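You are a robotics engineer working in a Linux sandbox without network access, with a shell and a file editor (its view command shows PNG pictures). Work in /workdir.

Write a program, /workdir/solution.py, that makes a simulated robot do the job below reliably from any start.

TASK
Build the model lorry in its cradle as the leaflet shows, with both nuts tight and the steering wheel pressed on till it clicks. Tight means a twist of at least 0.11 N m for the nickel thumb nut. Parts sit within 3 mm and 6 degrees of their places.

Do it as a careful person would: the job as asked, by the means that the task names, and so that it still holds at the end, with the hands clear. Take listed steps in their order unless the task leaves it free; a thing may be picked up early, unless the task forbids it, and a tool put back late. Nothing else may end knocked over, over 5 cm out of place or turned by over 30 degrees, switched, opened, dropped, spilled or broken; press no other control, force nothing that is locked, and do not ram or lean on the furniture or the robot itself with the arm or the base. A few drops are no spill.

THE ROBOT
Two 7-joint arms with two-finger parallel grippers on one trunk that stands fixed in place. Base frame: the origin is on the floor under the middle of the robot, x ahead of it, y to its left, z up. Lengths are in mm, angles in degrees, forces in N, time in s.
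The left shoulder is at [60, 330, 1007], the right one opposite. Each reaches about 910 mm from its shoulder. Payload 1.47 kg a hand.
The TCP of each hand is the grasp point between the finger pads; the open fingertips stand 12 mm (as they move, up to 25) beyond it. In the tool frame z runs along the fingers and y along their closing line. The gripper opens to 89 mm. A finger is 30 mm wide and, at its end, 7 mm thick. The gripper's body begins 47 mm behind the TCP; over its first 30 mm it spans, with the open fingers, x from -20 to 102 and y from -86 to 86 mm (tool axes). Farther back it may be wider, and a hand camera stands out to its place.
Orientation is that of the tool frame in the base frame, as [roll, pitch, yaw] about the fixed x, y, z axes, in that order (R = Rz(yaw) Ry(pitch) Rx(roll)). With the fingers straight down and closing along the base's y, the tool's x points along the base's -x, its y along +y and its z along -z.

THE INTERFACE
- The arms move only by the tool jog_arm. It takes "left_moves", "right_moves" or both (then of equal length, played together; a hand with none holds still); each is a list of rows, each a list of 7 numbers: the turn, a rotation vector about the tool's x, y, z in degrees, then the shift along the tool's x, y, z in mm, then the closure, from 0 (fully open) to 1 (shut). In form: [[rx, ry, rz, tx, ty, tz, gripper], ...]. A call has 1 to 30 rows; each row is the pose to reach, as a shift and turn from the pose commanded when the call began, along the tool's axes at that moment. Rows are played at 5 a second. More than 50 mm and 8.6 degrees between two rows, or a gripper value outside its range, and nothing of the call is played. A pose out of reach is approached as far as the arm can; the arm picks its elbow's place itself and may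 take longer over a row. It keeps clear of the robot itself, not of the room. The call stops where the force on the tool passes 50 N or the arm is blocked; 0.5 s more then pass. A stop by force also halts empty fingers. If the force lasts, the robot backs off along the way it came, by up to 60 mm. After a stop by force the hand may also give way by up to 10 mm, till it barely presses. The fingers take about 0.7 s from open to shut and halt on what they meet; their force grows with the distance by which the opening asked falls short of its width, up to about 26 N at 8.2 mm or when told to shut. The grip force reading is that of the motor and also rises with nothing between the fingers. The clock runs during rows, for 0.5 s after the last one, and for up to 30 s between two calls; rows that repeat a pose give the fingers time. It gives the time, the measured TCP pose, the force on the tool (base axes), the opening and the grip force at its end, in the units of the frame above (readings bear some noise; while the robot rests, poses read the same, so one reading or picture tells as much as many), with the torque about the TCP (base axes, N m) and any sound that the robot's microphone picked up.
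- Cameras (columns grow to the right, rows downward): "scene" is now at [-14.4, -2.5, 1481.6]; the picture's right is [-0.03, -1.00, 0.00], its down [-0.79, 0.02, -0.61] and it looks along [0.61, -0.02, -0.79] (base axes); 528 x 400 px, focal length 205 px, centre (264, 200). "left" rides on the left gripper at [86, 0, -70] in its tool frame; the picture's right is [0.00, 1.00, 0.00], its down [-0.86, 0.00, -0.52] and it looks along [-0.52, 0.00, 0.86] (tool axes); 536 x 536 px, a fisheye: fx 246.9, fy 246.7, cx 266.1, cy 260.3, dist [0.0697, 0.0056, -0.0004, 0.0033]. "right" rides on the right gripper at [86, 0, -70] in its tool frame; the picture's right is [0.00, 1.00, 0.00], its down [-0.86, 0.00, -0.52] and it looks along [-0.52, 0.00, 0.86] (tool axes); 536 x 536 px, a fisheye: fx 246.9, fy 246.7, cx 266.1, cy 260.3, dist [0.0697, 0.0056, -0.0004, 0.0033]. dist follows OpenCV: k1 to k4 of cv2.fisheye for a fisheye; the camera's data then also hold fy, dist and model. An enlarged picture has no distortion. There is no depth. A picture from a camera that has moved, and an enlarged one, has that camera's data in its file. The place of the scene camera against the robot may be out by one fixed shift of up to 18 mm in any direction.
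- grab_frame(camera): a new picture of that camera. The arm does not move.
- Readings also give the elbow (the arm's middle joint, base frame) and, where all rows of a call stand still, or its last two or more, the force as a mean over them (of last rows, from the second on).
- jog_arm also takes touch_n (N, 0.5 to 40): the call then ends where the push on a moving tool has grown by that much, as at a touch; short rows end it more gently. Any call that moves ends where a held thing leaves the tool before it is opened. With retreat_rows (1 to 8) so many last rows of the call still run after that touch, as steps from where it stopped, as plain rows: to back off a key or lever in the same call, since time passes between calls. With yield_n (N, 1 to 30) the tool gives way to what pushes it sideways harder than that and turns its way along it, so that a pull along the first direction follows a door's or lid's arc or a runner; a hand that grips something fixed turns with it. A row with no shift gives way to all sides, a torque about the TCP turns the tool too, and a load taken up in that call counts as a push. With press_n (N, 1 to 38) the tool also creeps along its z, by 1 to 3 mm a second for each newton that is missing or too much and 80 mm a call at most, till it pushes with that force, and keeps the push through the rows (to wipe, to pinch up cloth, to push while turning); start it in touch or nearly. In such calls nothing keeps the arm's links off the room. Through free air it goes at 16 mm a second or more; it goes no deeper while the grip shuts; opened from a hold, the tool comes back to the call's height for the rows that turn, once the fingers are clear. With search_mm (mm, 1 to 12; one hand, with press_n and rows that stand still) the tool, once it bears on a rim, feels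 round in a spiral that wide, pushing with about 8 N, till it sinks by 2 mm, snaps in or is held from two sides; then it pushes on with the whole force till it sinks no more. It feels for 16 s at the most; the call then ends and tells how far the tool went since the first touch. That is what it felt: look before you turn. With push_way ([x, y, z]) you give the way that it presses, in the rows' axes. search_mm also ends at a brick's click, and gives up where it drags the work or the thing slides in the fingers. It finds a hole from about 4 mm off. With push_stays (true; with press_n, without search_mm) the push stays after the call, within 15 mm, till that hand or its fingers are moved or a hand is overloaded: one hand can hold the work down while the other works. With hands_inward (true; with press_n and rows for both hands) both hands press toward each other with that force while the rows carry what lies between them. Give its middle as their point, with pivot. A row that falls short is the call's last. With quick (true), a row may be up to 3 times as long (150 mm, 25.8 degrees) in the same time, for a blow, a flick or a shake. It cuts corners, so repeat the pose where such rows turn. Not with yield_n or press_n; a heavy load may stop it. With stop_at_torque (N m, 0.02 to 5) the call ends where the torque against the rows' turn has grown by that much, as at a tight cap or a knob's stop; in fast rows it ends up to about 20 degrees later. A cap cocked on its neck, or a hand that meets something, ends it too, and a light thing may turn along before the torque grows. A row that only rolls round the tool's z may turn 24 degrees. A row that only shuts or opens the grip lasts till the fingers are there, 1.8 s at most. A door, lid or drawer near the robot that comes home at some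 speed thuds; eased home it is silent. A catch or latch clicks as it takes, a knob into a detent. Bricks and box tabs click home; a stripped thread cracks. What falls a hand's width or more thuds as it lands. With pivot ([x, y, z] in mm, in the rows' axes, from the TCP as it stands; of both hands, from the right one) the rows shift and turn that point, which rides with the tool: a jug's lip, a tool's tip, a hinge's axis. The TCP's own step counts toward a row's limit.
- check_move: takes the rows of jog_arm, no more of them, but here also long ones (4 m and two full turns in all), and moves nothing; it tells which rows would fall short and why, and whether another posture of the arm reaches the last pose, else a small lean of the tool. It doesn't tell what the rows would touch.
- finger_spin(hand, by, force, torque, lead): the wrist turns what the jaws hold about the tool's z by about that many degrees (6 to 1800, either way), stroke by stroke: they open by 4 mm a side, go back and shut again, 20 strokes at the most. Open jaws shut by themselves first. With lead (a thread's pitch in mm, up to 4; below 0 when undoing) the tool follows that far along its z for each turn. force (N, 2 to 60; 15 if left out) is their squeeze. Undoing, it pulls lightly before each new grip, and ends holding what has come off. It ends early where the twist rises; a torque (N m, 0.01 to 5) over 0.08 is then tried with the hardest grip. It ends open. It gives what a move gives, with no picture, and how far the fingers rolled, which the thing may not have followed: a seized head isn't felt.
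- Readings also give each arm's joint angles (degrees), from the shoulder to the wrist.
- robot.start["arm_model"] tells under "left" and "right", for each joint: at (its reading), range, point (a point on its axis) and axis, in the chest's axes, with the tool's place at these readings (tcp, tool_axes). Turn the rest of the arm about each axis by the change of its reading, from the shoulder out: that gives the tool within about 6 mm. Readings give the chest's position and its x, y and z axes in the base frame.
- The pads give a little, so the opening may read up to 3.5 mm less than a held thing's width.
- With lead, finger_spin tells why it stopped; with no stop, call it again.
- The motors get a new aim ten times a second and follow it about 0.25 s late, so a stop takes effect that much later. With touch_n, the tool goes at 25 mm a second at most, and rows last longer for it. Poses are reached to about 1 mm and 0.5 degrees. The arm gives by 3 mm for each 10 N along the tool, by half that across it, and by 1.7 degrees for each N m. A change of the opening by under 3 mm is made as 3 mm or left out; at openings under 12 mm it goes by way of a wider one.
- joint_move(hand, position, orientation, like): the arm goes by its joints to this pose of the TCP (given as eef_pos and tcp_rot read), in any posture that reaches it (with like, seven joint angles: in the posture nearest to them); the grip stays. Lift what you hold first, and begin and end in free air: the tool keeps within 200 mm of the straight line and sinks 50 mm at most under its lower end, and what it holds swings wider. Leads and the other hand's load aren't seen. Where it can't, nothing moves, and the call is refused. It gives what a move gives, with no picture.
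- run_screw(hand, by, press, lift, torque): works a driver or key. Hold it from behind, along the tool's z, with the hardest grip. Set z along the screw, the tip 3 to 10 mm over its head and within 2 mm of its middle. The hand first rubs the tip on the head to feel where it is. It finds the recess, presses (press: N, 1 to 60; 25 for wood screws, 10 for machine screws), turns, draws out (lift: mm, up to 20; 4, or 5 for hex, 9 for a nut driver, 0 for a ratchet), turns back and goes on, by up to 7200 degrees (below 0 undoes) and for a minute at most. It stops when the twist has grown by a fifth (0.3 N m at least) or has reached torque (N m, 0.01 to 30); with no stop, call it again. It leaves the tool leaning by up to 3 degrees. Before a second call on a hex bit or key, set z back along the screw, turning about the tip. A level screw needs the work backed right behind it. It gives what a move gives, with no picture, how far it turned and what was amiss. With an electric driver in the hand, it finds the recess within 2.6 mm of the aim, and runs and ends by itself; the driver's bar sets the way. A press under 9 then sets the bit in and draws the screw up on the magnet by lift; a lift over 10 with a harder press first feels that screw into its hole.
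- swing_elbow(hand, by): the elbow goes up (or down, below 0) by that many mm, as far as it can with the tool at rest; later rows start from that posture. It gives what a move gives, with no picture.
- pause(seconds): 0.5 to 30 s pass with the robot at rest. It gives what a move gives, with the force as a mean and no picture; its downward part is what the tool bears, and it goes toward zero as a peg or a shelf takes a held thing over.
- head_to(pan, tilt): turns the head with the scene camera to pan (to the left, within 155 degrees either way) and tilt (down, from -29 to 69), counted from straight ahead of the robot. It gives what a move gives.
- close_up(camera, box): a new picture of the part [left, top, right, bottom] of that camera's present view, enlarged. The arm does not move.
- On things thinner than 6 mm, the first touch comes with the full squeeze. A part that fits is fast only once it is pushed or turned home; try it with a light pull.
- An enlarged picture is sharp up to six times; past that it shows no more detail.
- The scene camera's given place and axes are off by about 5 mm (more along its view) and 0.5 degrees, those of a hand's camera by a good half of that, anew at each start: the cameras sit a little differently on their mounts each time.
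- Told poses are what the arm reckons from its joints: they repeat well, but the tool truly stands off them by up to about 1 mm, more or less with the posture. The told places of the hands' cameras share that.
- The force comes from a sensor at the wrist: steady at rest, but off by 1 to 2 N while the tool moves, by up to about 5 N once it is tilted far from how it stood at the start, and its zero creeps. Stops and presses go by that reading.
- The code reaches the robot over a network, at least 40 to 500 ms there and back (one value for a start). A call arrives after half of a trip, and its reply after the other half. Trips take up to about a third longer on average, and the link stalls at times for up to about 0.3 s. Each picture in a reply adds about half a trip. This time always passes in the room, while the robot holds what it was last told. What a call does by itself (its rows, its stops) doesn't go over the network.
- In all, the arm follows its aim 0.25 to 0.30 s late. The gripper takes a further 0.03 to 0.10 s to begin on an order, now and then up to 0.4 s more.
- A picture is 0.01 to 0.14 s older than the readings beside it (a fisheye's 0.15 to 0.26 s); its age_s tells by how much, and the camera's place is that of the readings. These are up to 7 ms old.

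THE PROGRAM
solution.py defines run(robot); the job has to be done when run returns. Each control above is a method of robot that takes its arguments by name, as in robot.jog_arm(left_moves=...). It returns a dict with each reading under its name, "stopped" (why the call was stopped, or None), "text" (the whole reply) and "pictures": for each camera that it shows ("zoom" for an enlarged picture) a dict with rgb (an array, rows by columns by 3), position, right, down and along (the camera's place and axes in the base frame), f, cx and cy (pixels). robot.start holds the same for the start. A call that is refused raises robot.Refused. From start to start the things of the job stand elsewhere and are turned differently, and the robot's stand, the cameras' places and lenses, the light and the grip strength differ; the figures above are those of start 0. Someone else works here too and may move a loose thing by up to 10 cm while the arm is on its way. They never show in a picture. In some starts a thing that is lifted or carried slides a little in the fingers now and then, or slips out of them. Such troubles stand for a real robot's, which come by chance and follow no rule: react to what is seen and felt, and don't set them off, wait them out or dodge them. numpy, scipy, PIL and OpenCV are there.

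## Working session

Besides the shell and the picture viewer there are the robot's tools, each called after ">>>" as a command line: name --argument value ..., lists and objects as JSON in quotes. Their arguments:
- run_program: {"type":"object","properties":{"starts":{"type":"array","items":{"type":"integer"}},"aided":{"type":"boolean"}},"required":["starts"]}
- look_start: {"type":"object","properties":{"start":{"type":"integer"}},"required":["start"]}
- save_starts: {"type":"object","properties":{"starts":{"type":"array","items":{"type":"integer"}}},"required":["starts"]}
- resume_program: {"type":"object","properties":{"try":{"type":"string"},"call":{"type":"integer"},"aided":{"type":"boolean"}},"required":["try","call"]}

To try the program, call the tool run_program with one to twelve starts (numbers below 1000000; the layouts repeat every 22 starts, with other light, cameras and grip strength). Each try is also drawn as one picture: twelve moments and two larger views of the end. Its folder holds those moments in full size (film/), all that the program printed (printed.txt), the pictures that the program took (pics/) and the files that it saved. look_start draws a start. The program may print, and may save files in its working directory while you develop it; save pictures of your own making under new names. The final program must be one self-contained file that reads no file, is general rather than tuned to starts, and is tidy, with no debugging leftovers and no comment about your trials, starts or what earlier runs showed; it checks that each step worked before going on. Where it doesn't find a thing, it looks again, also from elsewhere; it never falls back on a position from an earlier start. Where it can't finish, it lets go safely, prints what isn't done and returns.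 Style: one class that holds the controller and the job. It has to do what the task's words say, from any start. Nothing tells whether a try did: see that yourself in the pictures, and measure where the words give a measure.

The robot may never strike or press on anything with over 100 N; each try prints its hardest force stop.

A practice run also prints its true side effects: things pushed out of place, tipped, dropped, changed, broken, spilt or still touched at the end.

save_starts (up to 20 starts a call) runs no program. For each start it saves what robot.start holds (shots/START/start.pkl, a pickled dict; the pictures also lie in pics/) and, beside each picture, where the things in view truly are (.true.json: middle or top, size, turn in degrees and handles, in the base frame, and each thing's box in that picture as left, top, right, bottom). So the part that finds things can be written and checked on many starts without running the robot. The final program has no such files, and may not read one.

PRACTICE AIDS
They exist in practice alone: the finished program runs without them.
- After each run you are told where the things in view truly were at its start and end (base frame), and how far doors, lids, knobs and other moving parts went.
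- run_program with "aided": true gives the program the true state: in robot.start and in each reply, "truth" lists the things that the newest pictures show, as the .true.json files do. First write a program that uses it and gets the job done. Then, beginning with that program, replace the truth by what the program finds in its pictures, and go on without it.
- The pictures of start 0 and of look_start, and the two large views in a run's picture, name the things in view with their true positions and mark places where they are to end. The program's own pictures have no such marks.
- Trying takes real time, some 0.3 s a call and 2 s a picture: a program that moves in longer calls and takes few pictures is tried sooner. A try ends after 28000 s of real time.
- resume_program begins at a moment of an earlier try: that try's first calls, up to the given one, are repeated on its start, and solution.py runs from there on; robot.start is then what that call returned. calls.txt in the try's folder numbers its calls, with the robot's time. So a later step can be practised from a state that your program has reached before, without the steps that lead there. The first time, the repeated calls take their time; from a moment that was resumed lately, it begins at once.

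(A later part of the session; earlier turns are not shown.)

```bash
cd /workdir; ls; wc -l src/*.py; python3 dev/ev.py 049_start14 | tail -60
```

```text
dev
m1.png
m2.png
pics
runs
shots
solution.py
src
src_v1
start0
   347 src/1_geo.py
   191 src/2_parts.py
   373 src/3_see.py
   173 src/4_plan.py
   230 src/5_class.py
   200 src/6_survey.py
   602 src/7_job.py
  2116 total
404 REACH row 1 (row 1: the arm would meet the other arm; short by 30.0 mm and 0.0 degrees)'}

406 REACH row 2 (row 2: the arm would meet the other arm; short by 39.0 mm and 4.0 degrees)'}

408 REACH row 2 (row 2: the arm would meet the other arm; short by 17.0 mm and 6.0 degrees)'}

409 REACH row 1 (row 1: the arm would meet the other arm; short by 23.0 mm and 0.0 degrees)'}

411 REACH row 2 (row 2: the arm would meet the other arm; short by 17.0 mm and 6.0 degrees)'}

412 REACH row 1 (row 1: the arm would meet the other arm; short by 23.0 mm and 0.0 degrees)'}

414 REACH row 2 (row 2: the arm would meet the other arm; short by 17.0 mm and 6.0 degrees)'}

415 REACH row 1 (row 1: the arm would meet the other arm; short by 23.0 mm and 0.0 degrees)'}

417 REACH row 2 (row 2: the arm would meet the other arm; short by 17.0 mm and 6.0 degrees)'}

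418 REACH row 1 (row 1: the arm would meet the other arm; short by 23.0 mm and 0.0 degrees)'}

404 plan nut (left, c12.0 w19, tip, [12.16, -0, -1.94], [-45.06, 30, -0], [-59.1, 30, 0], goal 0 room 20.0) 
418 SETBACK the left arm is stuck
418 Traceback (most recent call last):
418 File "job.py", line 2082, in persist
418 action()
418 ~~~~~~^^
418 File "job.py", line 2053, in advance
418 plan = self.pick(min(plans, key=lambda plan: plan.cost)) 
418 File "job.py", line 1761, in pick
418 plan = self.approach(plan) 
418 File "job.py", line 1745, in approach
418 self.travel(hand, self.raised_clear(hand, post, opening), opening)
418 ~~~~~~~~~~~^^^^^^^^^^^^^^^^^^^^^^^^^^^^^^^^^^^^^^^^^^^^^^^^^^^^^^^
418 File "job.py", line 1263, in travel
418 self.unwind(hand)
418 ~~~~~~~~~~~^^^^^^
418 File "job.py", line 1307, in unwind
418 raise Setback("the %s arm is stuck" % hand)
418 job.Setback: the left arm is stuck
418 
418 During handling of the above exception, another exception occurred:
418 
418 Traceback (most recent call last):
418 File "/workdir/dev/harness.py", line 112, in main
418 try: then(J,b,types.SimpleNamespace(**extra)) if then else b.run()
418 ~~~~~^^
418 File "job.py", line 2106, in run
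418 self.build()
418 ~~~~~~~~~~^^
418 File "job.py", line 2093, in build
418 self.persist(self.advance, lambda: not any(map(self.undone, LEAFLET[:number]), 8 * len(step.seats) + 16)
418 ~~~~~~~~~~~~^^^^^^^^^^^^^^^^^^^^^^^^^^^^^^^^^^^^^^^^^^^^^^^^^^^^^^^^^^^^^^^^^^^^^^^^^^^^^^^^^^^^^^^^^^^^^
418 File "job.py", line 2085, in persist
418 LOG(SETBACK, setback)
418 ~~~^^^^^^^^^^^^^^^^^^^^
418 File "/workdir/dev/harness.py", line 105, in LOG
418 if row[0]>7: raise RuntimeError(stuck)
418 ^^^^^^^^^^^^^^^^^^^^^^^^^^^
418 RuntimeError: stuck
418 
```

```bash
cd /workdir; cat src/7_job.py
```

```text
    # ------------------------------------------------------------ planning

    def plan(self, thing, goals, start=None):
        """The best hand and hold to bring a thing from where it is (or from start) to one of the goals, or None."""
        kind, start = thing.kind, thing.pose if start is None else start
        if kind.holds is None:
            kind.holds = [holds for frame, width in kind.pinches for holds in holds_of(kind, frame, width)]
        around, own = np.vstack([self.cloud(thing), self.others]), thinned(kind.shape.cloud, kind.middle)
        ends = (start @ kind.alike, combined(np.array(goals), kind.alike))
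        clouds = [thinned(around[around[:, 2] > moved(T, own)[:, 2].min() - 25], moved(T, kind.middle))
                  for T in (start, np.mean(goals, axis=0))]
        tilts = [[tilt_of(-poses[:, :3, :3] @ holds.turn[:3, 2]) for poses in ends] for holds in kind.holds]
        bounds = [holds.costs.min() + (source.min() + target.min()) / 12 for holds, (source, target) in zip(kind.holds, tilts)]
        best = None
        for number, hand in itertools.product(np.argsort(bounds), HANDS):
            limit = 30 if best is None else best.cost - 0.05
            usable = [np.flatnonzero(tilt < min(MOST_TILT, tilt.min() + 35)) for tilt in tilts[number]]
            if bounds[number] >= limit or not all(map(len, usable)):
                continue
            found = self.best_hold(hand, kind.holds[number], [poses[i] for poses, i in zip(ends, usable)], [*clouds, own], limit)
            if found is not None:
                best, (goal, turn) = found, divmod(usable[1][found.target], len(kind.alike))
                vars(best).update(thing=thing, goals=goals, goal=goal, turn=kind.alike[turn])
        LOG('plan', kind.name, best and (best.hand, 'c%.1f w%d' % (best.cost, best.width), 'tip', moved(best.grip, (0, 0, tip_of(best.width))), angles_of(best.source @ best.grip), angles_of(goals[best.goal] @ best.turn @ best.grip), 'goal %d room %.1f' % (best.goal, best.room)))
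        return best

    def best_hold(self, hand, holds, ends, clouds, limit):
        """Of holds that point one way, the best under a limit of cost for one of the poses at each end, or None."""
        width, grips = holds.width, np.repeat([holds.turn], len(holds.places), axis=0)
        grips[:, :3, 3] = holds.places
        if any(stretch_of(self.shoulder[hand], poses @ grips[0]).min() > 720 for poses in ends):
            return None
        boxes, sides = hand_boxes(width, opening_for(width)), []
        for poses, cloud in zip(ends, clouds):
            tools = poses @ grips[:, None]
            room = np.minimum(3 * (lowest_of(tools, boxes) - self.level) - 1.5, 20)
            sides.append((tools, strain_of(self.shoulder[hand], tools), room, boxes, cloud))
        tools, strains = sides[0][:2]
        strains += abs(wrap(heading(tools[..., :3, 0]) - heading(self.tool(hand)[:3, 0]))) / 300
        for failed in self.failed_holds:
            strains += 2.0 * (np.linalg.norm((tools - failed) @ (20, 0, 20, 1), axis=-1) < 12)
        sides.append((grips[:, None], 0, np.full((len(grips), 1), 3.5), hand_boxes(*[opening_for(width)] * 2), clouds[2]))
        found = cheapest(holds.costs + 0.5 * (hand != self.busy_hand), sides, limit)
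        if found is None:
            return None
        cost, hold, (source, target, _) = found
        return SimpleNamespace(cost=cost, hand=hand, width=width, grip=grips[hold], source=ends[0][source], target=target,
                               room=clearance(tools[hold, source], boxes, clouds[0]))

    def free_spots(self, thing, near):
        """Places of the table with room for the thing, the handiest first."""
        room = cKDTree(np.vstack([self.cloud(thing), self.others])[:, :2]).query(self.free_top[:, :2])[0] - thing.kind.size / 2
        reach = np.linalg.norm(self.free_top[:, :2] - self.shoulder[self.nearest_hand(near)][:2], axis=1)
        costs = np.linalg.norm(self.free_top - near, axis=1) + abs(reach - 500) - 4 * np.minimum(room, 65)
        spots = []
        for spot in self.free_top[np.argsort(costs)][room[np.argsort(costs)] > min(15, room.max() - 15)]:
            if len(spots) < 6 and all(np.linalg.norm(spot - other) > 70 for other in spots):
                spots.append(spot)
        return spots

    def plan_removal(self, thing, ways, spots):
        """A plan to put the thing on one of the spots, tilted in one of the ways and headed anyhow, or None."""
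        kind = thing.kind
        for spot in spots:
            places = [flat(*spot - np.r_[moved(T, kind.middle)[:2], moved(T, kind.shape.corners)[:, 2].min() - 4]) @ T
                      for T in combined(turns(UP, range(0, 360, 45)), ways)]
            plan = self.plan(thing, places)
            if plan is not None:
                return plan
        return None

    def plan_stopover(self, thing, goals):
        """A plan to put the thing on a free spot, or None.

        It is to stand there so that another hold takes it to one of the goals, or else to be more upright than it is,
        or at least to lie in the open.
        """
        kind, spots = thing.kind, self.free_spots(thing, (thing.pose[:3, 3] + goals[0][:3, 3]) / 2)
        for spot in spots * (kind not in BOARDS):
            stands = [flat(*spot, yaw) for yaw in np.arange(0, 1 if kind.spin is UP else kind.period, 45)]
            if self.plan(thing, stands) is not None:
                onward = [self.plan(thing, goals, T) for T in stands]
                least = min((plan.cost for plan in onward if plan), default=0)
                stands = [T for T, plan in zip(stands, onward) if plan and plan.cost < least + 2]
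                plan = self.plan(thing, stands) if stands else None
                if plan is not None:
                    return plan
        for tilt in np.arange(20, (tilt_of(thing.pose[:3, 2]) - 24) * (kind not in BOARDS), 14):
            ways = np.concatenate([turns(axis, (tilt, -tilt)) for axis in (AHEAD, LEFT)])[:1 if kind.spin is UP else 4]
            plan = self.plan_removal(thing, ways, spots[:2])
            if plan is not None:
                return plan
        return self.plan_removal(thing, thing.pose[None], [spot for spot in spots if gap_between(flat(*spot), thing.pose)[0] > 50])

    # ------------------------------------------------------------ looking closely

    def screens(self, near, *without):
        """The things round a pose that may hide what is being fitted."""
        return [(thing.kind.shape, thing.pose) for thing in self.things
                if not any(thing is other for other in (self.held, *without)) and gap_between(thing.pose, near)[0] < 180]

    def portrait(self, hand, thing):
        return self.picture(hand, moved(thing.pose, thing.kind.middle), min(thing.kind.size + 35, 190))

    def refit(self, thing, view):
        """Correct the place and heading of a loose thing; tells whether it is seen well enough for that."""
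        kind, screens = thing.kind, self.screens(thing.pose, thing)
        view = weighed(view, kind, [other for other in self.things if other is not thing])
        upright = tilt_of(thing.pose[:3, 2]) < 1
        turn, fits = 0 if upright and kind.spin is UP else 6, []
        places = (thing.pose, outline_match(view, view.evidence, kind.shape, thing.pose, 22)[1])
        guesses = [search(kind.shape, T @ flat(yaw=way), [view], (6, 6, 0, 0, 0, turn), screens, 0.8)[0]
                   for T in places for way in (HALF_TURN if upright and kind.period == 360 else (0,))]
        for T in (thing.pose, *guesses):
            T, _ = refine(kind.shape, T, [view], (2, 2, 0.3, 0, 0, turn / 2), screens, 0.35)
            T, score = refine(kind.shape, T, [view], (1, 1, 0.3, 0, 0, turn / 4), screens, 0.15)
            fits.append((T, score * (outline_match(view, view.evidence, kind.shape, T, 0)[0] + 0.3)))
        T, score = max(fits, key=lambda fit: fit[1])
        SHOW('refit ' + kind.name, view, [(kind.shape, T)], [f[1] for f in fits], T[:3, 3] - thing.pose[:3, 3], wrap(yaw_of(T) - yaw_of(thing.pose)))
        seen = score > (0.42 if thing.untouched and kind not in BOARDS else 0.24)
        if seen:
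            thing.pose = T
        return seen

    def look_in_hand(self, hand, view=None, doubt=False):
        """Correct where the held thing sits in the fingers, in case it has slid; tells whether it is seen there."""
        thing = self.held
        thing.pose = self.tool(hand) @ inverse(thing.grip)
        if view is None or thing.kind.size < 35:
            view = self.portrait(hand, thing)
        close, shape, before = seen_from(view, view.tool), thing.kind.shape, inverse(thing.grip)

        def fit(reaches, play):
            T = before
            for reach in reaches:
                T, _ = search(shape, T, [close], reach, pitch=0.2 + reach[0] / 12)
            for grain in (0.2, 0.12):
                T, score = refine(shape, T, [close], (max(play, 0.5), 0.3, play, 0.05, play, 0.05), grain=grain)
            return T, score

        T, score = fit([], 0.25)
        other, other_score = fit([(9, 0, 9, 0, 14, 0), (3, 0, 3, 0, 6, 0)], 2)
        slid = other_score > score + (0.07 if doubt else 0.1) and apparent_gap(shape, before, other, close) > 0.9
        LOG('   apparent', round(apparent_gap(shape, before, other, close), 2), 'SLID' * int(slid))
        SHOW('hand ' + thing.kind.name, close, [(shape, other if slid else T)], [score, other_score], ((other if slid else T) - before)[:3, 3], turn_of((other if slid else T) @ thing.grip))
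        if slid:
            T, score = other, other_score
        if score > 0.25:
            thing.grip, thing.pose = inverse(T), view.tool @ T
        return score > 0.25

    def guides_of(self, step):
        return [thing for kind in step.guides for thing in self.of_kind(kind) if thing.done or kind in (CRADLE, HOLDER)]

    def seat_pose(self, step, seat):
        return self.guides_of(step)[0].pose @ seat

    def look_at_lorry(self, step, views):
        """Correct the pose of the step's guides and of all that is built on them."""
        guides = self.guides_of(step)
        frame = guides[0].pose
        shape = merged([(thing.kind.shape, inverse(frame) @ thing.pose) for thing in guides])
        screens = self.screens(frame, *guides)
        T, _ = search(shape, frame, views, (3, 3, 1, 0, 0, 2), screens)
        T, _ = refine(shape, T, views, (1.5, 1.5, 1, 0, 0, 1), screens, 0.2)
        T, score = refine(shape, T, views, (1, 1, 0.5, 0.1, 0.1, 0.5), screens, 0.12)
        SHOW('lorry', views[-1], [(shape, T)], score, (T - frame)[:3, 3], turn_of(T @ inverse(frame)), screens=screens)
        if score > 0.25:
            shift = flat(*T[:3, 3], yaw_of(T)) @ inverse(frame)
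            for thing in self.things:
                if thing is guides[0] or (thing.seat is not None and RANK[thing.kind.name] > RANK[guides[0].kind.name]):
                    thing.pose = shift @ thing.pose

    def fit_on_seat(self, thing, goal, views):
        """Fit a thing at or a little over a goal; gives its pose and the score."""
        shape, screens, fits = thing.kind.shape, self.screens(goal, thing), []
        for guess in (goal, thing.pose, flat(z=3) @ goal, flat(z=6) @ goal):
            T, _ = refine(shape, guess, views, (1.5, 1.5, 1.5, 1.5, 1.5, 1.5), screens, 0.3)
            fits.append(refine(shape, T, views, (1, 1, 1, 1, 1, 1), screens, 0.15))
        T, score = max(fits[0], *((T, score - 0.03) for T, score in fits[1:]), key=lambda fit: fit[1])
        SHOW('placed ' + thing.kind.name, views[-1], [(shape, T)], [f[1] for f in fits], screens=screens)
        return T, score

    def seen_on_seat(self, step, thing, seat, hand, height=0.0):
        """Look, in doubt from three places, whether a thing is on its seat or that high over it; None if it is not seen."""
        start, wide, close = self.tool(hand), [], []
        for side in (0, 55, -55):
            if side:
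                self.travel(hand, self.raised_clear(hand, start @ flat(-20, side)))
            wide.append(self.picture(hand, moved(thing.pose, thing.kind.middle), 150))
            close.append(self.portrait(hand, thing) if thing.kind.size < 35 else wide[-1])
            self.look_at_lorry(step, wide)
            goal = flat(z=height) @ self.seat_pose(step, seat)
            T, score = self.fit_on_seat(thing, goal, close)
            if score > SEEN and sits(thing.kind, T, goal):
                thing.pose = T
                return True
        if score < SEEN:
            return None
        thing.pose = T
        return False

    def settle(self, step, thing, seat):
        """Note that a thing is on its seat, and done unless it has to be fastened."""
        thing.pose = flat(*thing.pose[:2, 3], self.seat_pose(step, seat)[2, 3], yaw_of(thing.pose))
        thing.seat, thing.done = seat, not step.rest

    def inspect(self, steps):
        """Look whether the things of the steps that are not fastened still sit on their seats."""
        for step in steps:
            for thing in self.of_kind(step.kind):
                if thing.done and not step.rest:
                    hand, middle = self.nearest_hand(thing.pose[:3, 3]), moved(thing.pose, thing.kind.middle)
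                    self.travel(hand, self.raised_clear(hand, tool_pose(middle + 75 * UP, self.bearing(hand, middle))))
                    if not self.seen_on_seat(step, thing, thing.seat, hand):
                        self.forget(thing)
                        raise Setback("the %s has been knocked off its seat" % thing.kind.name)

    # ------------------------------------------------------------ picking and placing

    def approach(self, plan):
        """Look at the plan's thing from close by; gives the plan for the thing as it is seen there."""
        thing = plan.thing
        for _ in range(3):
            hand, aim = plan.hand, plan.source @ plan.grip
            post, opening = flat(*45 * way_out(aim)) @ aim, min(max(plan.width + 24, 50), FULL_OPENING)
            if plan.width < 3:
                aside = np.sign(aim[:3, 1] @ (self.shoulder[hand] - aim[:3, 3]))
                post, opening = flat(z=25) @ aim @ flat(-20, 60 * aside), opening_for(plan.width)
            self.travel(hand, self.raised_clear(hand, post, opening), opening)
            if not self.refit(thing, self.portrait(hand, thing)):
                with_holder = self.in_holder(thing) and thing.untouched
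                self.forget(thing, *filter(self.in_holder, self.things * with_holder), *self.of_kind(HOLDER) * with_holder)
                raise Setback("the %s is not where it was" % thing.kind.name)
            plan = self.plan(thing, plan.goals)
            if plan is None:
                raise Setback("no hold suits the " + thing.kind.name)
            if plan.hand == hand and np.less(gap_between(aim, plan.source @ plan.grip), (25, 25)).all():
                break
        return plan

    def pick(self, plan):
        """Take the plan's thing; gives the plan as it was carried out."""
< truncated lines 245-305 >
... untried:
                break
            self.play(hand, [flat(*np.subtract(untried[0], here), 1 + max(push, 0) / 2.5) @ self.tool(hand)] * 2)
            here = untried[0]
            LOG('side', here, round(left, 1))
        return left

    def release(self, hand, clear, wider=0):
        """Open the jaws a little, or as much wider as there is room for, and draw the hand up."""
        thing, tool, opening = self.held, self.tool(hand), opening_for(self.width(hand))
        thing.pose, self.held = tool @ inverse(thing.grip), None
        for extra in range(wider, 0, -6):
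            boxes = hand_boxes(opening, opening + extra)
            if lowest_of(tool, boxes) > min(self.level + 1, lowest_of(tool, hand_boxes(opening, opening))) - 0.3 \
                    and clearance(tool, boxes, np.vstack([self.cloud(thing), self.others])) > 3:
                opening += extra
                break
        self.set_jaws(hand, opening)
        self.follow(hand, [flat(*clear * way_out(tool)) @ self.tool(hand)])

    def set_down(self, hand, place, height=18):
        """Put the held thing on the table, by touch from a height. Unless it stands upright then, it has to be found anew."""
        thing = self.held
        self.travel(hand, flat(z=height) @ place @ thing.grip)
        self.descend(hand, (place @ thing.grip)[2, 3] - 14, self.load(hand))
        self.release(hand, 35, 24)
        if tilt_of(thing.pose[:3, 2]) < 3 and abs(thing.pose[2, 3] - self.level) < 3 and thing.kind not in BOARDS:
            thing.pose = flat(*thing.pose[:2, 3], self.level, yaw_of(thing.pose))
        else:
            self.forget(thing)

    def put_aside(self, hand):
        """Put the held thing down on a free spot, tilted as it is."""
        thing, tool = self.held, self.tool(hand)
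        tools = []
        for spot in self.free_spots(thing, tool[:3, 3]):
            swung = flat(yaw=self.bearing(hand, spot) - self.bearing(hand, tool[:3, 3])) @ tool
            place = swung @ inverse(thing.grip)
            lowest = min(moved(place, thing.kind.shape.corners)[:, 2].min(), lowest_of(swung, self.bulk(hand, 0)[:-1]))
            tools.append(flat(*spot - np.r_[moved(place, thing.kind.middle)[:2], lowest]) @ swung)
        tool = min(tools, key=lambda tool: strain_of(self.shoulder[hand], tool) > 9)
        self.set_down(hand, self.within_reach(hand, tool) @ inverse(thing.grip), 18 + thing.kind.size / 4)

    def insert(self, step, plan, seat, doubt):
        """Bring the held thing over its seat by sight and lower it there; gives the way that is left."""
        hand, thing = plan.hand, self.held

        def aim(height):
            return flat(z=height) @ self.seat_pose(step, seat) @ plan.turn @ thing.grip

        def look():
            views.append(self.picture(hand, moved(flat(z=step.entry / 2) @ self.seat_pose(step, seat), thing.kind.middle), 160))
            if not self.look_in_hand(hand, views[-1], doubt=doubt):
                raise Setback("the %s is not seen in the fingers" % thing.kind.name)
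            views[-1].screens.append((thing.kind.shape, thing.pose))
            self.look_at_lorry(step, views)
            LOG('error', (aim(0) - views[-1].tool)[:2, 3], turn_of(aim(0) @ inverse(views[-1].tool)))

        views = []
        back = -45 * flat(yaw=yaw_of(aim(0)))[:3, 0]
        self.travel(hand, self.raised_clear(hand, flat(*back) @ aim(step.entry + 5)))
        look()
        self.travel(hand, aim(step.entry + 5))
        for _ in range(3):
            look()
            self.follow(hand, [aim(step.entry + 3)])
            if np.less(gap_between(aim(step.entry + 4), views[-1].tool), (3.5, 2)).all():
                break
        if abs(aim(0) - self.tool(hand))[:2, 3].max() > 0.6:
            self.follow(hand, [aim(step.entry + 3)])
        LOG('hover', (aim(0) - self.tool(hand))[:2, 3], turn_of(aim(0) @ inverse(self.tool(hand))))
        CHECK(locals())
        left = self.lower(hand, aim(step.rest + 0.3))
        LOG('down', round(left, 1), (self.tool(hand) - aim(0))[:3, 3])
        return left

    def fit_in(self, step, plan, seat):
        """Get the held thing onto its seat, or at least well into what guides it there."""
        for attempt in range(3):
            left = self.insert(step, plan, seat, attempt > 0)
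            if left < 2 or (attempt == 2 and left < min(step.entry - 4, 7)):
                return
            self.follow(plan.hand, [flat(z=step.entry + 5) @ self.tool(plan.hand)])
        raise Setback("the %s does not go onto its seat" % plan.thing.kind.name)

    def place(self, step, plan, seat):
        hand, thing = plan.hand, self.held
        self.fit_in(step, plan, seat)
        self.release(hand, step.entry + 15)
        seen = self.seen_on_seat(step, thing, seat, hand, step.rest)
        if seen is None:
            self.forget(thing)
        if not seen:
            raise Setback("the %s is not home" % thing.kind.name)
        self.settle(step, thing, seat)

    def stand_in_holder(self, board):
        """Stand a board in a free slot of the holder, upright or else on its end; tells whether there was a way to."""
        if not self.of_kind(HOLDER):
            self.look_for(HOLDER)
        holder, length = self.of_kind(HOLDER)[0], board.kind.shape.corners[:, 0].max()
        others = np.vstack([moved(thing.pose, thing.kind.shape.cloud) for thing in self.things if thing is not board and thing is not holder])
        slots = [flat(0, y, 4) for _, y in BOARDS_IN_HOLDER
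                 if np.linalg.norm(others - moved(holder.pose, (0, y, 12)), axis=1).min() > 12]
        ways = [np.eye(4), pose((-14, 0, length), 90 * LEFT)]
        standing = abs(board.pose[2, 1]) < 0.2 and self.in_holder(board)
        for way in ways[:2 - standing]:
            step = make_step(board.kind, (HOLDER,), [slot @ way for slot in slots], 8)
            plan = self.plan(board, [self.seat_pose(step, seat) for seat in step.seats])
            if plan is not None:
                plan = self.pick(plan)
                self.fit_in(step, plan, step.seats[plan.goal])
                self.release(plan.hand, 40)
                self.forget(board)
                return True
        return False

    # ------------------------------------------------------------ fastening

    def press_on(self, step, wheel):
        """Press the steering wheel that stands on its column down with the fingertips till it clicks."""
        hand = self.nearest_hand(wheel.pose[:3, 3])
        bearing = self.bearing(hand, wheel.pose[:3, 3])
        yaw = bearing + wrap(yaw_of(self.cradle.pose) + 90 - bearing, 180)

        def aim(height):
            return tool_pose(moved(self.seat_pose(step, wheel.seat), (0, 0, 9 + tip_of(7) + height)), yaw)

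        self.travel(hand, aim(25), 7)
        self.look_at_lorry(step, [self.picture(hand, wheel.pose[:3, 3], 150)])
        self.follow(hand, [aim(9)], touch_n=3)
        touched, clicked = not self.follow(hand, [aim(-2)], step=1, touch_n=2), False
        LOG('touch', (self.tool(hand) - aim(0))[:3, 3])
        for force in (16, 24, 32):
            if touched and not clicked:
                self.play(hand, [self.tool(hand)] * 10, press_n=force)
                LOG('press', force, self.readings.get("heard"), (self.tool(hand) - aim(0))[:3, 3])
                clicked = "snap" in self.readings["heard"]
        self.follow(hand, [flat(z=20) @ self.tool(hand), aim(30)])
        self.set_jaws(hand, 30)
        if clicked:
            self.look_at_lorry(step, [self.picture(hand, wheel.pose[:3, 3], 150)])
        elif not (touched and self.seen_on_seat(step, wheel, wheel.seat, hand, -1)):
            self.forget(wheel)
            raise Setback("the steering wheel does not click home")
        wheel.done = True

    def roll(self, hand, angle, opening, step=22.0, sink=0, **options):
        """Set the jaws, then turn the hand about its own axis; tells whether it went all the way."""
        self.opening[hand] = opening
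        rows = [[0, 0, float(turn), 0, 0, sink * (turn != 0), 1 - opening / FULL_OPENING]
                for turn in np.linspace(0, angle, int(abs(angle) / step) + 2).tolist()]
        return not self.call("jog_arm", **{hand + "_moves": rows}, **options)["stopped"]

    def screw_down(self, step, nut):
        """Run a nut that stands on its stud down stroke by stroke, and turn it on till it resists a test twist."""
        hand = min(HANDS, key=lambda hand: stretch_of(self.shoulder[hand], tool_pose(nut.pose[:3, 3], 0)))

        def aim(height, yaw):
            return tool_pose(self.seat_pose(step, nut.seat)[:3, 3] + (tip_of(20) + height) * UP, yaw)

        def stroke(angle, height, **options):
            self.roll(hand, -140 - SENSE[hand] * self.readings[hand + "_joint angles"][6], 25)
            self.follow(hand, [aim(floor + height, yaw_of(self.tool(hand)))])
            return self.roll(hand, angle, 0, **options)

        yaw = self.bearing(hand, nut.pose[:3, 3]) + 130
        self.travel(hand, aim(27, yaw), 26)
        self.look_at_lorry(step, [self.picture(hand, nut.pose[:3, 3], 150)])
        self.follow(hand, [aim(22, yaw)])
        if not self.follow(hand, [aim(3, yaw)], step=3, touch_n=3):
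            raise Setback("the fingers met something beside a nut")
        self.follow(hand, [aim(-2, yaw)], step=1, touch_n=2)
        floor, tight = (self.tool(hand) - aim(0, yaw))[2, 3], False
        LOG('floor', floor)
        self.follow(hand, [aim(floor + 2, yaw)])
        for _ in range(14):
            if not stroke(280, 2, sink=1, stop_at_torque=0.06):
                stroke(60, 1, step=3, stop_at_torque=FIRM_TWIST)
                tight = not stroke(45, 1, step=3, stop_at_torque=TEST_TWIST)
            if tight or self.width(hand) < 15:
                break
        self.set_jaws(hand, 25)
        self.follow(hand, [flat(z=25) @ self.tool(hand)])
        seen = self.seen_on_seat(step, nut, nut.seat, hand, 0 if tight else step.rest - 3)
        if tight and seen is not False:
            self.settle(step, nut, nut.seat)
            nut.done = True
        elif not tight and not seen:
            nut.seat = None
            if seen is None:
                self.forget(nut)
            raise Setback("a nut does not take the thread")

    # ------------------------------------------------------------ the job

    def retrieve(self, step, seats):
        """Find a missing thing of a step. It may have fallen onto its seat, or have knocked something off."""
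        thing, number = self.look_for(step.kind), RANK[step.kind.name]
        for seat in seats:
            if sits(step.kind, thing.pose, flat(z=step.rest) @ self.seat_pose(step, seat)):
                return self.settle(step, thing, seat)
        return self.inspect(LEAFLET[max(number - 2, 0):number])

    def carry_out(self, plan, thing):
        """Take a thing to the free spot that a plan names."""
        if plan is None:
            self.forget(thing)
            raise Setback("no hold suits the " + thing.kind.name)
        plan = self.pick(plan)
        self.set_down(plan.hand, plan.goals[plan.goal] @ plan.turn)

    def advance(self):
        """Do the next thing that the leaflet needs."""
        step = next(step for step in LEAFLET if self.undone(step))
        kind = step.kind
        if self.held is not None:
            return self.put_aside(self.busy_hand)
        for thing in self.things:
            if thing.seat is not None and not thing.done:
                return (self.screw_down if kind is NUT else self.press_on)(step, thing)
            if thing.seat is None and thing.kind is not kind and not thing.untouched and overlap(thing, self.cradle) > 0.3:
                spots = self.free_spots(thing, thing.pose[:3, 3])
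                return self.carry_out(self.plan_removal(thing, thing.pose[None], spots), thing)
        loose = [thing for thing in self.of_kind(kind) if thing.seat is None]
        seats = [seat for seat in step.seats if not any(seat is thing.seat for thing in self.things)]
        goals = [self.seat_pose(step, seat) for seat in seats]
        if kind in BOARDS and not loose and self.missing(HOLDER) and self.searches % 3 < 2:
            return self.look_for(HOLDER)
        if self.missing(kind) and (self.last_seen is not None or not loose):
            return self.retrieve(step, seats)
        strays = [thing for thing in loose if not thing.untouched] or loose
        plans = list(filter(None, (self.plan(thing, goals) for thing in strays)))
        if plans:
            plan = self.pick(min(plans, key=lambda plan: plan.cost))
            return self.place(step, plan, seats[plan.goal])
        if kind in BOARDS and self.stand_in_holder(strays[0]):
            return None
        return self.carry_out(self.plan_stopover(strays[0], goals), strays[0])

    def recover(self):
        """After a setback: put down what is still held, and get the hand up."""
        hand = self.busy_hand
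        for _ in range(3 * (hand is not None)):
            try:
                self.follow(hand, [self.within_reach(hand, flat(z=30) @ self.tool(hand))])
                if self.held is not None:
                    self.put_aside(hand)
                return
            except Setback as setback:
                print("Setback: %s." % setback)
                LOG('SETBACK', setback)

    def undone(self, step):
        return len(step.seats) - sum(thing.done for thing in self.of_kind(step.kind))

    def persist(self, action, finished, tries):
        """Repeat an action till it is finished, recovering from setbacks."""
        for _ in range(tries):
            if finished():
                return
            CHECK()
            try:
                action()
            except Setback as setback:
                print("Setback: %s." % setback)
                LOG('SETBACK', setback)
                self.recover()
        if not finished():
            raise Setback("too many setbacks")

    def build(self):
        self.persist(self.survey, lambda: len(self.free_top), 3)
        for number, step in enumerate(LEAFLET, 1):
            self.persist(self.advance, lambda: not any(map(self.undone, LEAFLET[:number])), 8 * len(step.seats) + 16)

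    def withdraw(self):
        """Let go of what is held, and take the hands away."""
        try:
            self.recover()
            if self.busy_hand is not None:
                self.park(self.busy_hand)
        except Setback as setback:
            print("The hands could not be cleared: %s." % setback)

    def run(self):
        try:
            self.build()
        except Setback as setback:
            print("Giving up: %s." % setback)
        self.withdraw()
        left = ["%d x %s" % (self.undone(step), step.kind.name) for step in LEAFLET if self.undone(step)]
        print("Not done: %s." % ", ".join(left) if left else "The lorry is built.")
        LOG('FINISHED', left)


def run(robot):
    LorryBuilder(robot).run()
```

```bash
cd /workdir; sed -n 243,308p src/7_job.py; cat src/5_class.py
```

```text
    def pick(self, plan):
        """Take the plan's thing; gives the plan as it was carried out."""
        if plan.hand == self.busy_hand and abs(self.winding(plan.hand)) > 100:
            self.unwind(plan.hand)
        plan = self.approach(plan)
        thing, hand, aim = plan.thing, plan.hand, plan.source @ plan.grip
        lowest, way = lowest_of(aim, hand_boxes(plan.width, plan.width)), way_out(aim)
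        lift = min(moved(thing.pose, thing.kind.shape.corners)[:, 2].max() + 8 - lowest, 45)
        opening = min(opening_for(plan.width) + np.clip(plan.room - 3, 0, 6), FULL_OPENING)
        self.travel(hand, flat(*lift * way) @ aim, opening)
        thing.untouched, self.likely_poses = False, [thing.pose, *plan.goals]
        arrived = self.follow(hand, [flat(*6 * way) @ aim], touch_n=3)
        if arrived and moved(thing.pose, thing.kind.shape.corners)[:, 2].max() < self.level + 4:
            self.follow(hand, [flat(z=-5) @ aim], step=1, touch_n=1.5)
        elif arrived:
            self.follow(hand, [aim], step=3, touch_n=3)
        arrived = gap_between(aim, self.tool(hand))[0] < 3
        if arrived:
            self.set_jaws(hand, 0)
        if not arrived or not max(plan.width - 4, 0.7) < self.width(hand) < plan.width + 2.5:
            self.set_jaws(hand, opening)
            self.follow(hand, [flat(*lift * way) @ aim])
            self.failed_holds.append(aim)
            self.forget(thing)
            raise Setback("the fingers %s the %s" % ("missed" if arrived else "met something beside", thing.kind.name))
        shift = (inverse(self.tool(hand)) @ plan.source - inverse(plan.grip))[:3, 3]
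        LOG('grasp', shift, turn_of(inverse(self.tool(hand)) @ plan.source @ plan.grip), self.width(hand))
        thing.grip, thing.width, self.held = plan.grip @ flat(-shift[0], 0, -shift[2]), plan.width, thing
        return plan

    def load(self, hand):
        """The upward force and the tilting torque on a hand at rest."""
        return np.r_[self.readings[hand + "_force"][2], self.readings[hand + "_ft_torque"][:2]]

    def descend(self, hand, height, unloaded):
        """Go straight down to a height, easing past light catches; gives the way that is left and the push there."""
        push = 0
        for turn in range(24):
            tool = self.tool(hand)
            if tool[2, 3] < height + 0.6:
                break
            if turn % 4 == 0:
                self.follow(hand, [flat(z=height - tool[2, 3]) @ tool], step=1, touch_n=2)
                continue
            self.play(hand, [flat(z=-1) @ tool] * 3)
            push, *torque = self.load(hand) - unloaded
            LOG('step', round(self.tool(hand)[2, 3] - height, 1), round(push, 1), np.round(torque, 2))
            if push > 3 or np.linalg.norm(torque) > 0.13:
                break
        return self.tool(hand)[2, 3] - height, push

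    def lower(self, hand, goal):
        """Feel the way down to a pose, trying a step to each side where it catches; gives the way that is left."""
        unloaded, offset = self.load(hand), (goal - self.tool(hand))[:2, 3]
        sides = sorted(itertools.product(range(-2, 3), repeat=2), key=lambda side: np.linalg.norm(side - offset))
        here, tried, least = (0, 0), [], np.inf
        for _ in range(16):
            left, push = self.descend(hand, goal[2, 3], unloaded)
            if left < least - 0.7:
                least, tried = left, []
            tried.append(here)
            untried = [side for side in sides[:4 if least < 2 else 7] if side not in tried]
            if left < 0.9 or not untried:
                break
            self.play(hand, [flat(*np.subtract(untried[0], here), 1 + max(push, 0) / 2.5) @ self.tool(hand)] * 2)
            here = untried[0]


def view_of(picture, usual_tone=None):
    T = flat(*picture["position"])
    T[:3, :3] = Rotation.from_matrix(np.array([picture[name] for name in ("right", "down", "along")]).T).as_matrix()
    return SimpleNamespace(rgb=picture["rgb"], pose=T, fx=picture["f"], fy=picture.get("fy", picture["f"]),
                           cx=picture["cx"], cy=picture["cy"], dist=picture.get("dist"), screens=[], mask=None,
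                           tone=tone_of(picture["rgb"], usual_tone))


# ---------------------------------------------------------------- the controller and the job

SEEN = 0.33  # the least score of a close fit that counts as seeing a thing
LOCATED = 0.34  # the same for a thing that may lie any way up
FIRM_TWIST, TEST_TWIST = 0.24, 0.15  # N m: the most that a nut is turned with, and what it must then resist


class Setback(Exception):
    """Something did not go as it should; the text says what."""


class LorryBuilder:
    def __init__(self, robot):
        self.robot = robot
        self.readings = dict(robot.start)
        self.offset = {hand: np.zeros(3) for hand in HANDS}
        self.shoulder = {hand: np.add(robot.start["chest position"], robot.start["arm_model"][hand]["point"][0])
                         for hand in HANDS}
        self.lens = {hand: view_of(robot.start["pictures"][hand]) for hand in HANDS}
        self.mount_error = {hand: np.eye(4) for hand in HANDS}
        self.opening = {hand: FULL_OPENING for hand in HANDS}
        self.busy_hand = None
        self.held = None
        self.cradle = None
        self.things = []
        self.last_seen = None
        self.likely_poses = []
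        self.failed_holds = []
        self.searches = 0
        self.others = self.free_top = np.zeros((0, 3))

    # ------------------------------------------------------------ talking to the robot

    def call(self, name, **arguments):
        try:
            reply = getattr(self.robot, name)(**arguments)
        except self.robot.Refused as refusal:
            raise Setback("%s was refused (%s)" % (name, refusal))
        self.readings.update({"heard": "", **reply})
        return reply

    def tool(self, hand):
        T = flat(*self.readings[hand + "_eef_pos"] + self.offset[hand])
        T[:3, :3] = Rotation.from_euler("xyz", self.readings[hand + "_tcp_rot"], degrees=True).as_matrix()
        return T

    def width(self, hand):
        return self.readings[hand + "_gripper_width"]

    def play(self, hand, poses, opening=None, **options):
        """Go through the poses, in the arm's steps of 1 mm and half a degree; tells whether it got to the last."""
        if opening is not None:
            self.opening[hand] = opening
        closure = float(np.clip(1 - self.opening[hand] / FULL_OPENING, 0, 1))
        for first in range(0, len(poses), 30):
            now = self.tool(hand)
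            steps = [(np.round(2 * turn_of(T @ inverse(now))) / 2, np.round(T[:3, 3] - now[:3, 3])) for T in poses[first:first + 30]]
            rows = [[*np.ravel(step @ now[:3, :3]).tolist(), closure] for step in steps]
            reply = self.call("jog_arm", **{hand + "_moves": rows}, **options)
            if self.held is not None and ("left the tool" in (reply["stopped"] or "") or self.width(hand) < 0.5):
                self.lose(hand)
            if reply["stopped"] or any("out of reach" in key for key in reply):
                return False
        return True

    def lose(self, hand):
        """Note that the held thing has left its place in the fingers, and open them so that they take nothing along."""
        thing, self.held = self.held, None
        thing.pose = self.tool(hand) @ inverse(thing.grip)
        self.set_jaws(hand, opening_for(thing.width))
        self.forget(thing)
        raise Setback("the %s slipped out of the fingers" % thing.kind.name)

    def follow(self, hand, stations, opening=None, step=45.0, **options):
        """Go from station to station in straight lines."""
        stations = [self.tool(hand), *stations]
        poses = [T for start, end in zip(stations, stations[1:]) for T in between(start, end, step)]
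        return self.play(hand, poses + poses[-1:], opening, **options)

    def set_jaws(self, hand, opening):
        self.play(hand, [self.tool(hand)] * 2, opening)

    def picture(self, hand, point=None, size=None):
        """A picture by the hand's camera: all of it, or `size` mm across round a point."""
        if point is None:
            picture = self.call("grab_frame", camera=hand)["pictures"][hand]
        else:
            lens = SimpleNamespace(**{**vars(self.lens[hand]), "pose": self.tool(hand) @ CAMERA_MOUNT})
            half = np.arctan2(size / 2, np.linalg.norm(point - lens.pose[:3, 3])) * lens.fx
            middle = np.clip(project(lens, [point])[0], half + 45, np.array(lens.rgb.shape[1::-1]) - half - 45)
            corners = [int(round(value)) for value in (*(middle - half), *(middle + half))]
            picture = self.call("close_up", camera=hand, box=corners)["pictures"]["zoom"]
        view = view_of(picture, self.lens[hand].tone)
        self.lens[hand].tone = view.tone
        view.tool = view.pose @ inverse(CAMERA_MOUNT)
        self.offset[hand] = view.tool[:3, 3] - self.readings[hand + "_eef_pos"]
        view.pose = view.pose @ self.mount_error[hand]
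        view.screens = [(hand_screen(self.width(hand)), view.tool)]
        return view

    # ------------------------------------------------------------ moving about

    @property
    def level(self):
        return self.cradle.pose[2, 3]

    def bearing(self, hand, point):
        return heading(point - self.shoulder[hand])

    def cloud(self, without=None):
        """Points on all known things but one."""
        return np.vstack([moved(thing.pose, thing.kind.shape.cloud) for thing in self.things if thing is not without])

    def within_reach(self, hand, tool):
        """The pose, drawn towards or pushed away from the shoulder as far as the arm needs."""
        outward = flat(yaw=self.bearing(hand, tool[:3, 3]))[:3, 0]
        while stretch_of(self.shoulder[hand], tool) > 642 and (tool[:3, 3] - self.shoulder[hand]) @ outward > 300:
            tool = flat(*-3 * outward) @ tool
        while (tool[:3, 3] - 247 * tool[:3, 2] - self.shoulder[hand]) @ outward < 200:
            tool = flat(*3 * outward) @ tool
        return tool

    def sweep(self, hand, start, end):
        """Poses from start to end that keep the wrist away from the end of its roll."""
        roll = -SENSE[hand] * self.readings[hand + "_joint angles"][6]
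        first, last = angles_of(start), angles_of(end)
        roll += self.bearing(hand, start[:3, 3])
        first[0] = roll + wrap(first[0] - roll)
        last[0] = self.bearing(hand, end[:3, 3]) + wrap(last[0] - self.bearing(hand, end[:3, 3]))
        shift = end[:3, 3] - start[:3, 3]
        count = int(max(np.linalg.norm(shift) / 42, np.linalg.norm(last - first) / 7.5)) + 1
        return [tool_pose(start[:3, 3] + shift * s, *(first + (last - first) * s)) for s in np.linspace(0, 1, count + 1)]

    def bulk(self, hand, opening):
        """The boxes of the hand and of what it holds."""
        if self.held is None:
            return hand_boxes(*sorted((self.width(hand), opening)))
        corners = moved(inverse(self.held.grip), self.held.kind.shape.corners)
        (x0, y0, z0), (x1, y1, z1) = corners.min(0), corners.max(0)
        return np.vstack([hand_boxes(self.width(hand), self.width(hand)), (x0, x1, 0, max(-y0, y1), z0, z1)])

    def away(self, hand, tool):
        """The way to get clear of tall things: up, and for a hand that is far out, back."""
        outward = (tool[:3, 3] - self.shoulder[hand]) * (1, 1, 0)
        far = np.clip((np.linalg.norm(outward) - 350) / 200, 0, 1)
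        return (1 - 0.6 * far) * UP - far * outward / np.linalg.norm(outward)

    def raised_clear(self, hand, tool, opening=None):
        """The pose, raised and drawn back till the hand and its load are clear of all things."""
        boxes = self.bulk(hand, self.opening[hand] if opening is None else opening)
        cloud = self.cloud(self.held)
        for _ in range(100):
            reached = self.within_reach(hand, tool)
            if clearance(reached, boxes, cloud) < 13 or lowest_of(reached, boxes) < self.level + 5:
                tool = flat(z=4) @ tool
            elif clearance(reached, boxes, self.others) < 8:
                tool = flat(*6 * self.away(hand, tool)) @ tool
            else:
                break
        return reached

    def travel(self, hand, goal, opening=None):
        """Bring the hand to a pose, starting again from a plain posture if the shoulder joint runs out of way."""
        if self.busy_hand not in (None, hand):
            self.park(self.busy_hand)
        self.busy_hand = hand
        arrived = self.cross(hand, goal, opening)
        if not self.readings["stopped"] and (not arrived or abs(self.readings[hand + "_joint angles"][0]) > 160):
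            self.unwind(hand)
            arrived = self.cross(hand, goal, opening)
        if not arrived:
            raise Setback("the %s arm was stopped on its way" % hand)

    def cross(self, hand, goal, opening=None):
        """Go up, across over the things and round whatever is tall, and down to the goal; tells whether it got there."""
        boxes = self.bulk(hand, self.opening[hand] if opening is None else opening)
        way, cloud = self.sweep(hand, self.tool(hand), goal), thinned(self.cloud(self.held), np.full(3, 1e4))
        height = min(way[0][2, 3], goal[2, 3])
        while True:
            raised = [self.within_reach(hand, flat(z=max(height - T[2, 3], 0)) @ T) for T in way]
            if all(clearance(T, boxes, cloud) > 12 and lowest_of(T, boxes) > self.level + 12 for T in raised):
                break
            height += 6
        pulls, aways = np.zeros(len(raised)), [self.away(hand, T) for T in raised]
        for i in range(1, len(raised) - 1):
            while clearance(flat(*pulls[i] * aways[i]) @ raised[i], boxes, self.others) < 15 and pulls[i] < 250:
                pulls[i] += 10
        pulls[1:-1] = np.maximum(pulls[1:-1], np.maximum(pulls[2:], pulls[:-2]) - 15)
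        stations = [self.within_reach(hand, flat(*pull * away) @ T) for pull, away, T in zip(pulls, aways, raised)]
        straight_up = [flat(z=min(raised[0][2, 3] - way[0][2, 3], 45)) @ way[0]]
        straight_down = [flat(z=min(raised[-1][2, 3] - goal[2, 3], 45)) @ goal]
        return self.follow(hand, straight_up) and self.follow(hand, stations + straight_down + [goal], opening)

    def park(self, hand):
        bearing = 20 if hand == "left" else -60
        place = self.shoulder[hand] + flat(yaw=bearing)[:3, 0] * 300
        self.travel(hand, tool_pose((*place[:2], self.level + 360), bearing))
        self.busy_hand = None

    def winding(self, hand):
        """How far the shoulder joint is from facing the hand."""
        return self.readings[hand + "_joint angles"][0] - SENSE[hand] * self.bearing(hand, self.tool(hand)[:3, 3])

    def unwind(self, hand):
        """Where the upper arm can stand upright, turn the shoulder joint to face the hand again."""
        bearing = self.bearing(hand, self.tool(hand)[:3, 3])
        place = self.shoulder[hand] + flat(yaw=bearing)[:3, 0] * 455
        for _ in range(4):
            if self.cross(hand, self.raised_clear(hand, tool_pose((*place[:2], self.level + 330), bearing))):
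                break
            self.follow(hand, [flat(*25 * self.away(hand, self.tool(hand))) @ self.tool(hand)], touch_n=4)
        else:
            raise Setback("the %s arm is stuck" % hand)
        self.call("swing_elbow", hand=hand, by=400)
        angles = self.readings[hand + "_joint angles"]
        self.call("joint_move", hand=hand, position=self.readings[hand + "_eef_pos"], orientation=self.readings[hand + "_tcp_rot"],
                  like=[float(angles[0] - self.winding(hand)), 0, 0, angles[3], 0, angles[5], 0])
        LOG('unwound', np.round(angles), np.round(self.readings[hand + "_joint angles"]))
        if self.held is not None and self.width(hand) < 0.5:
            self.lose(hand)
```

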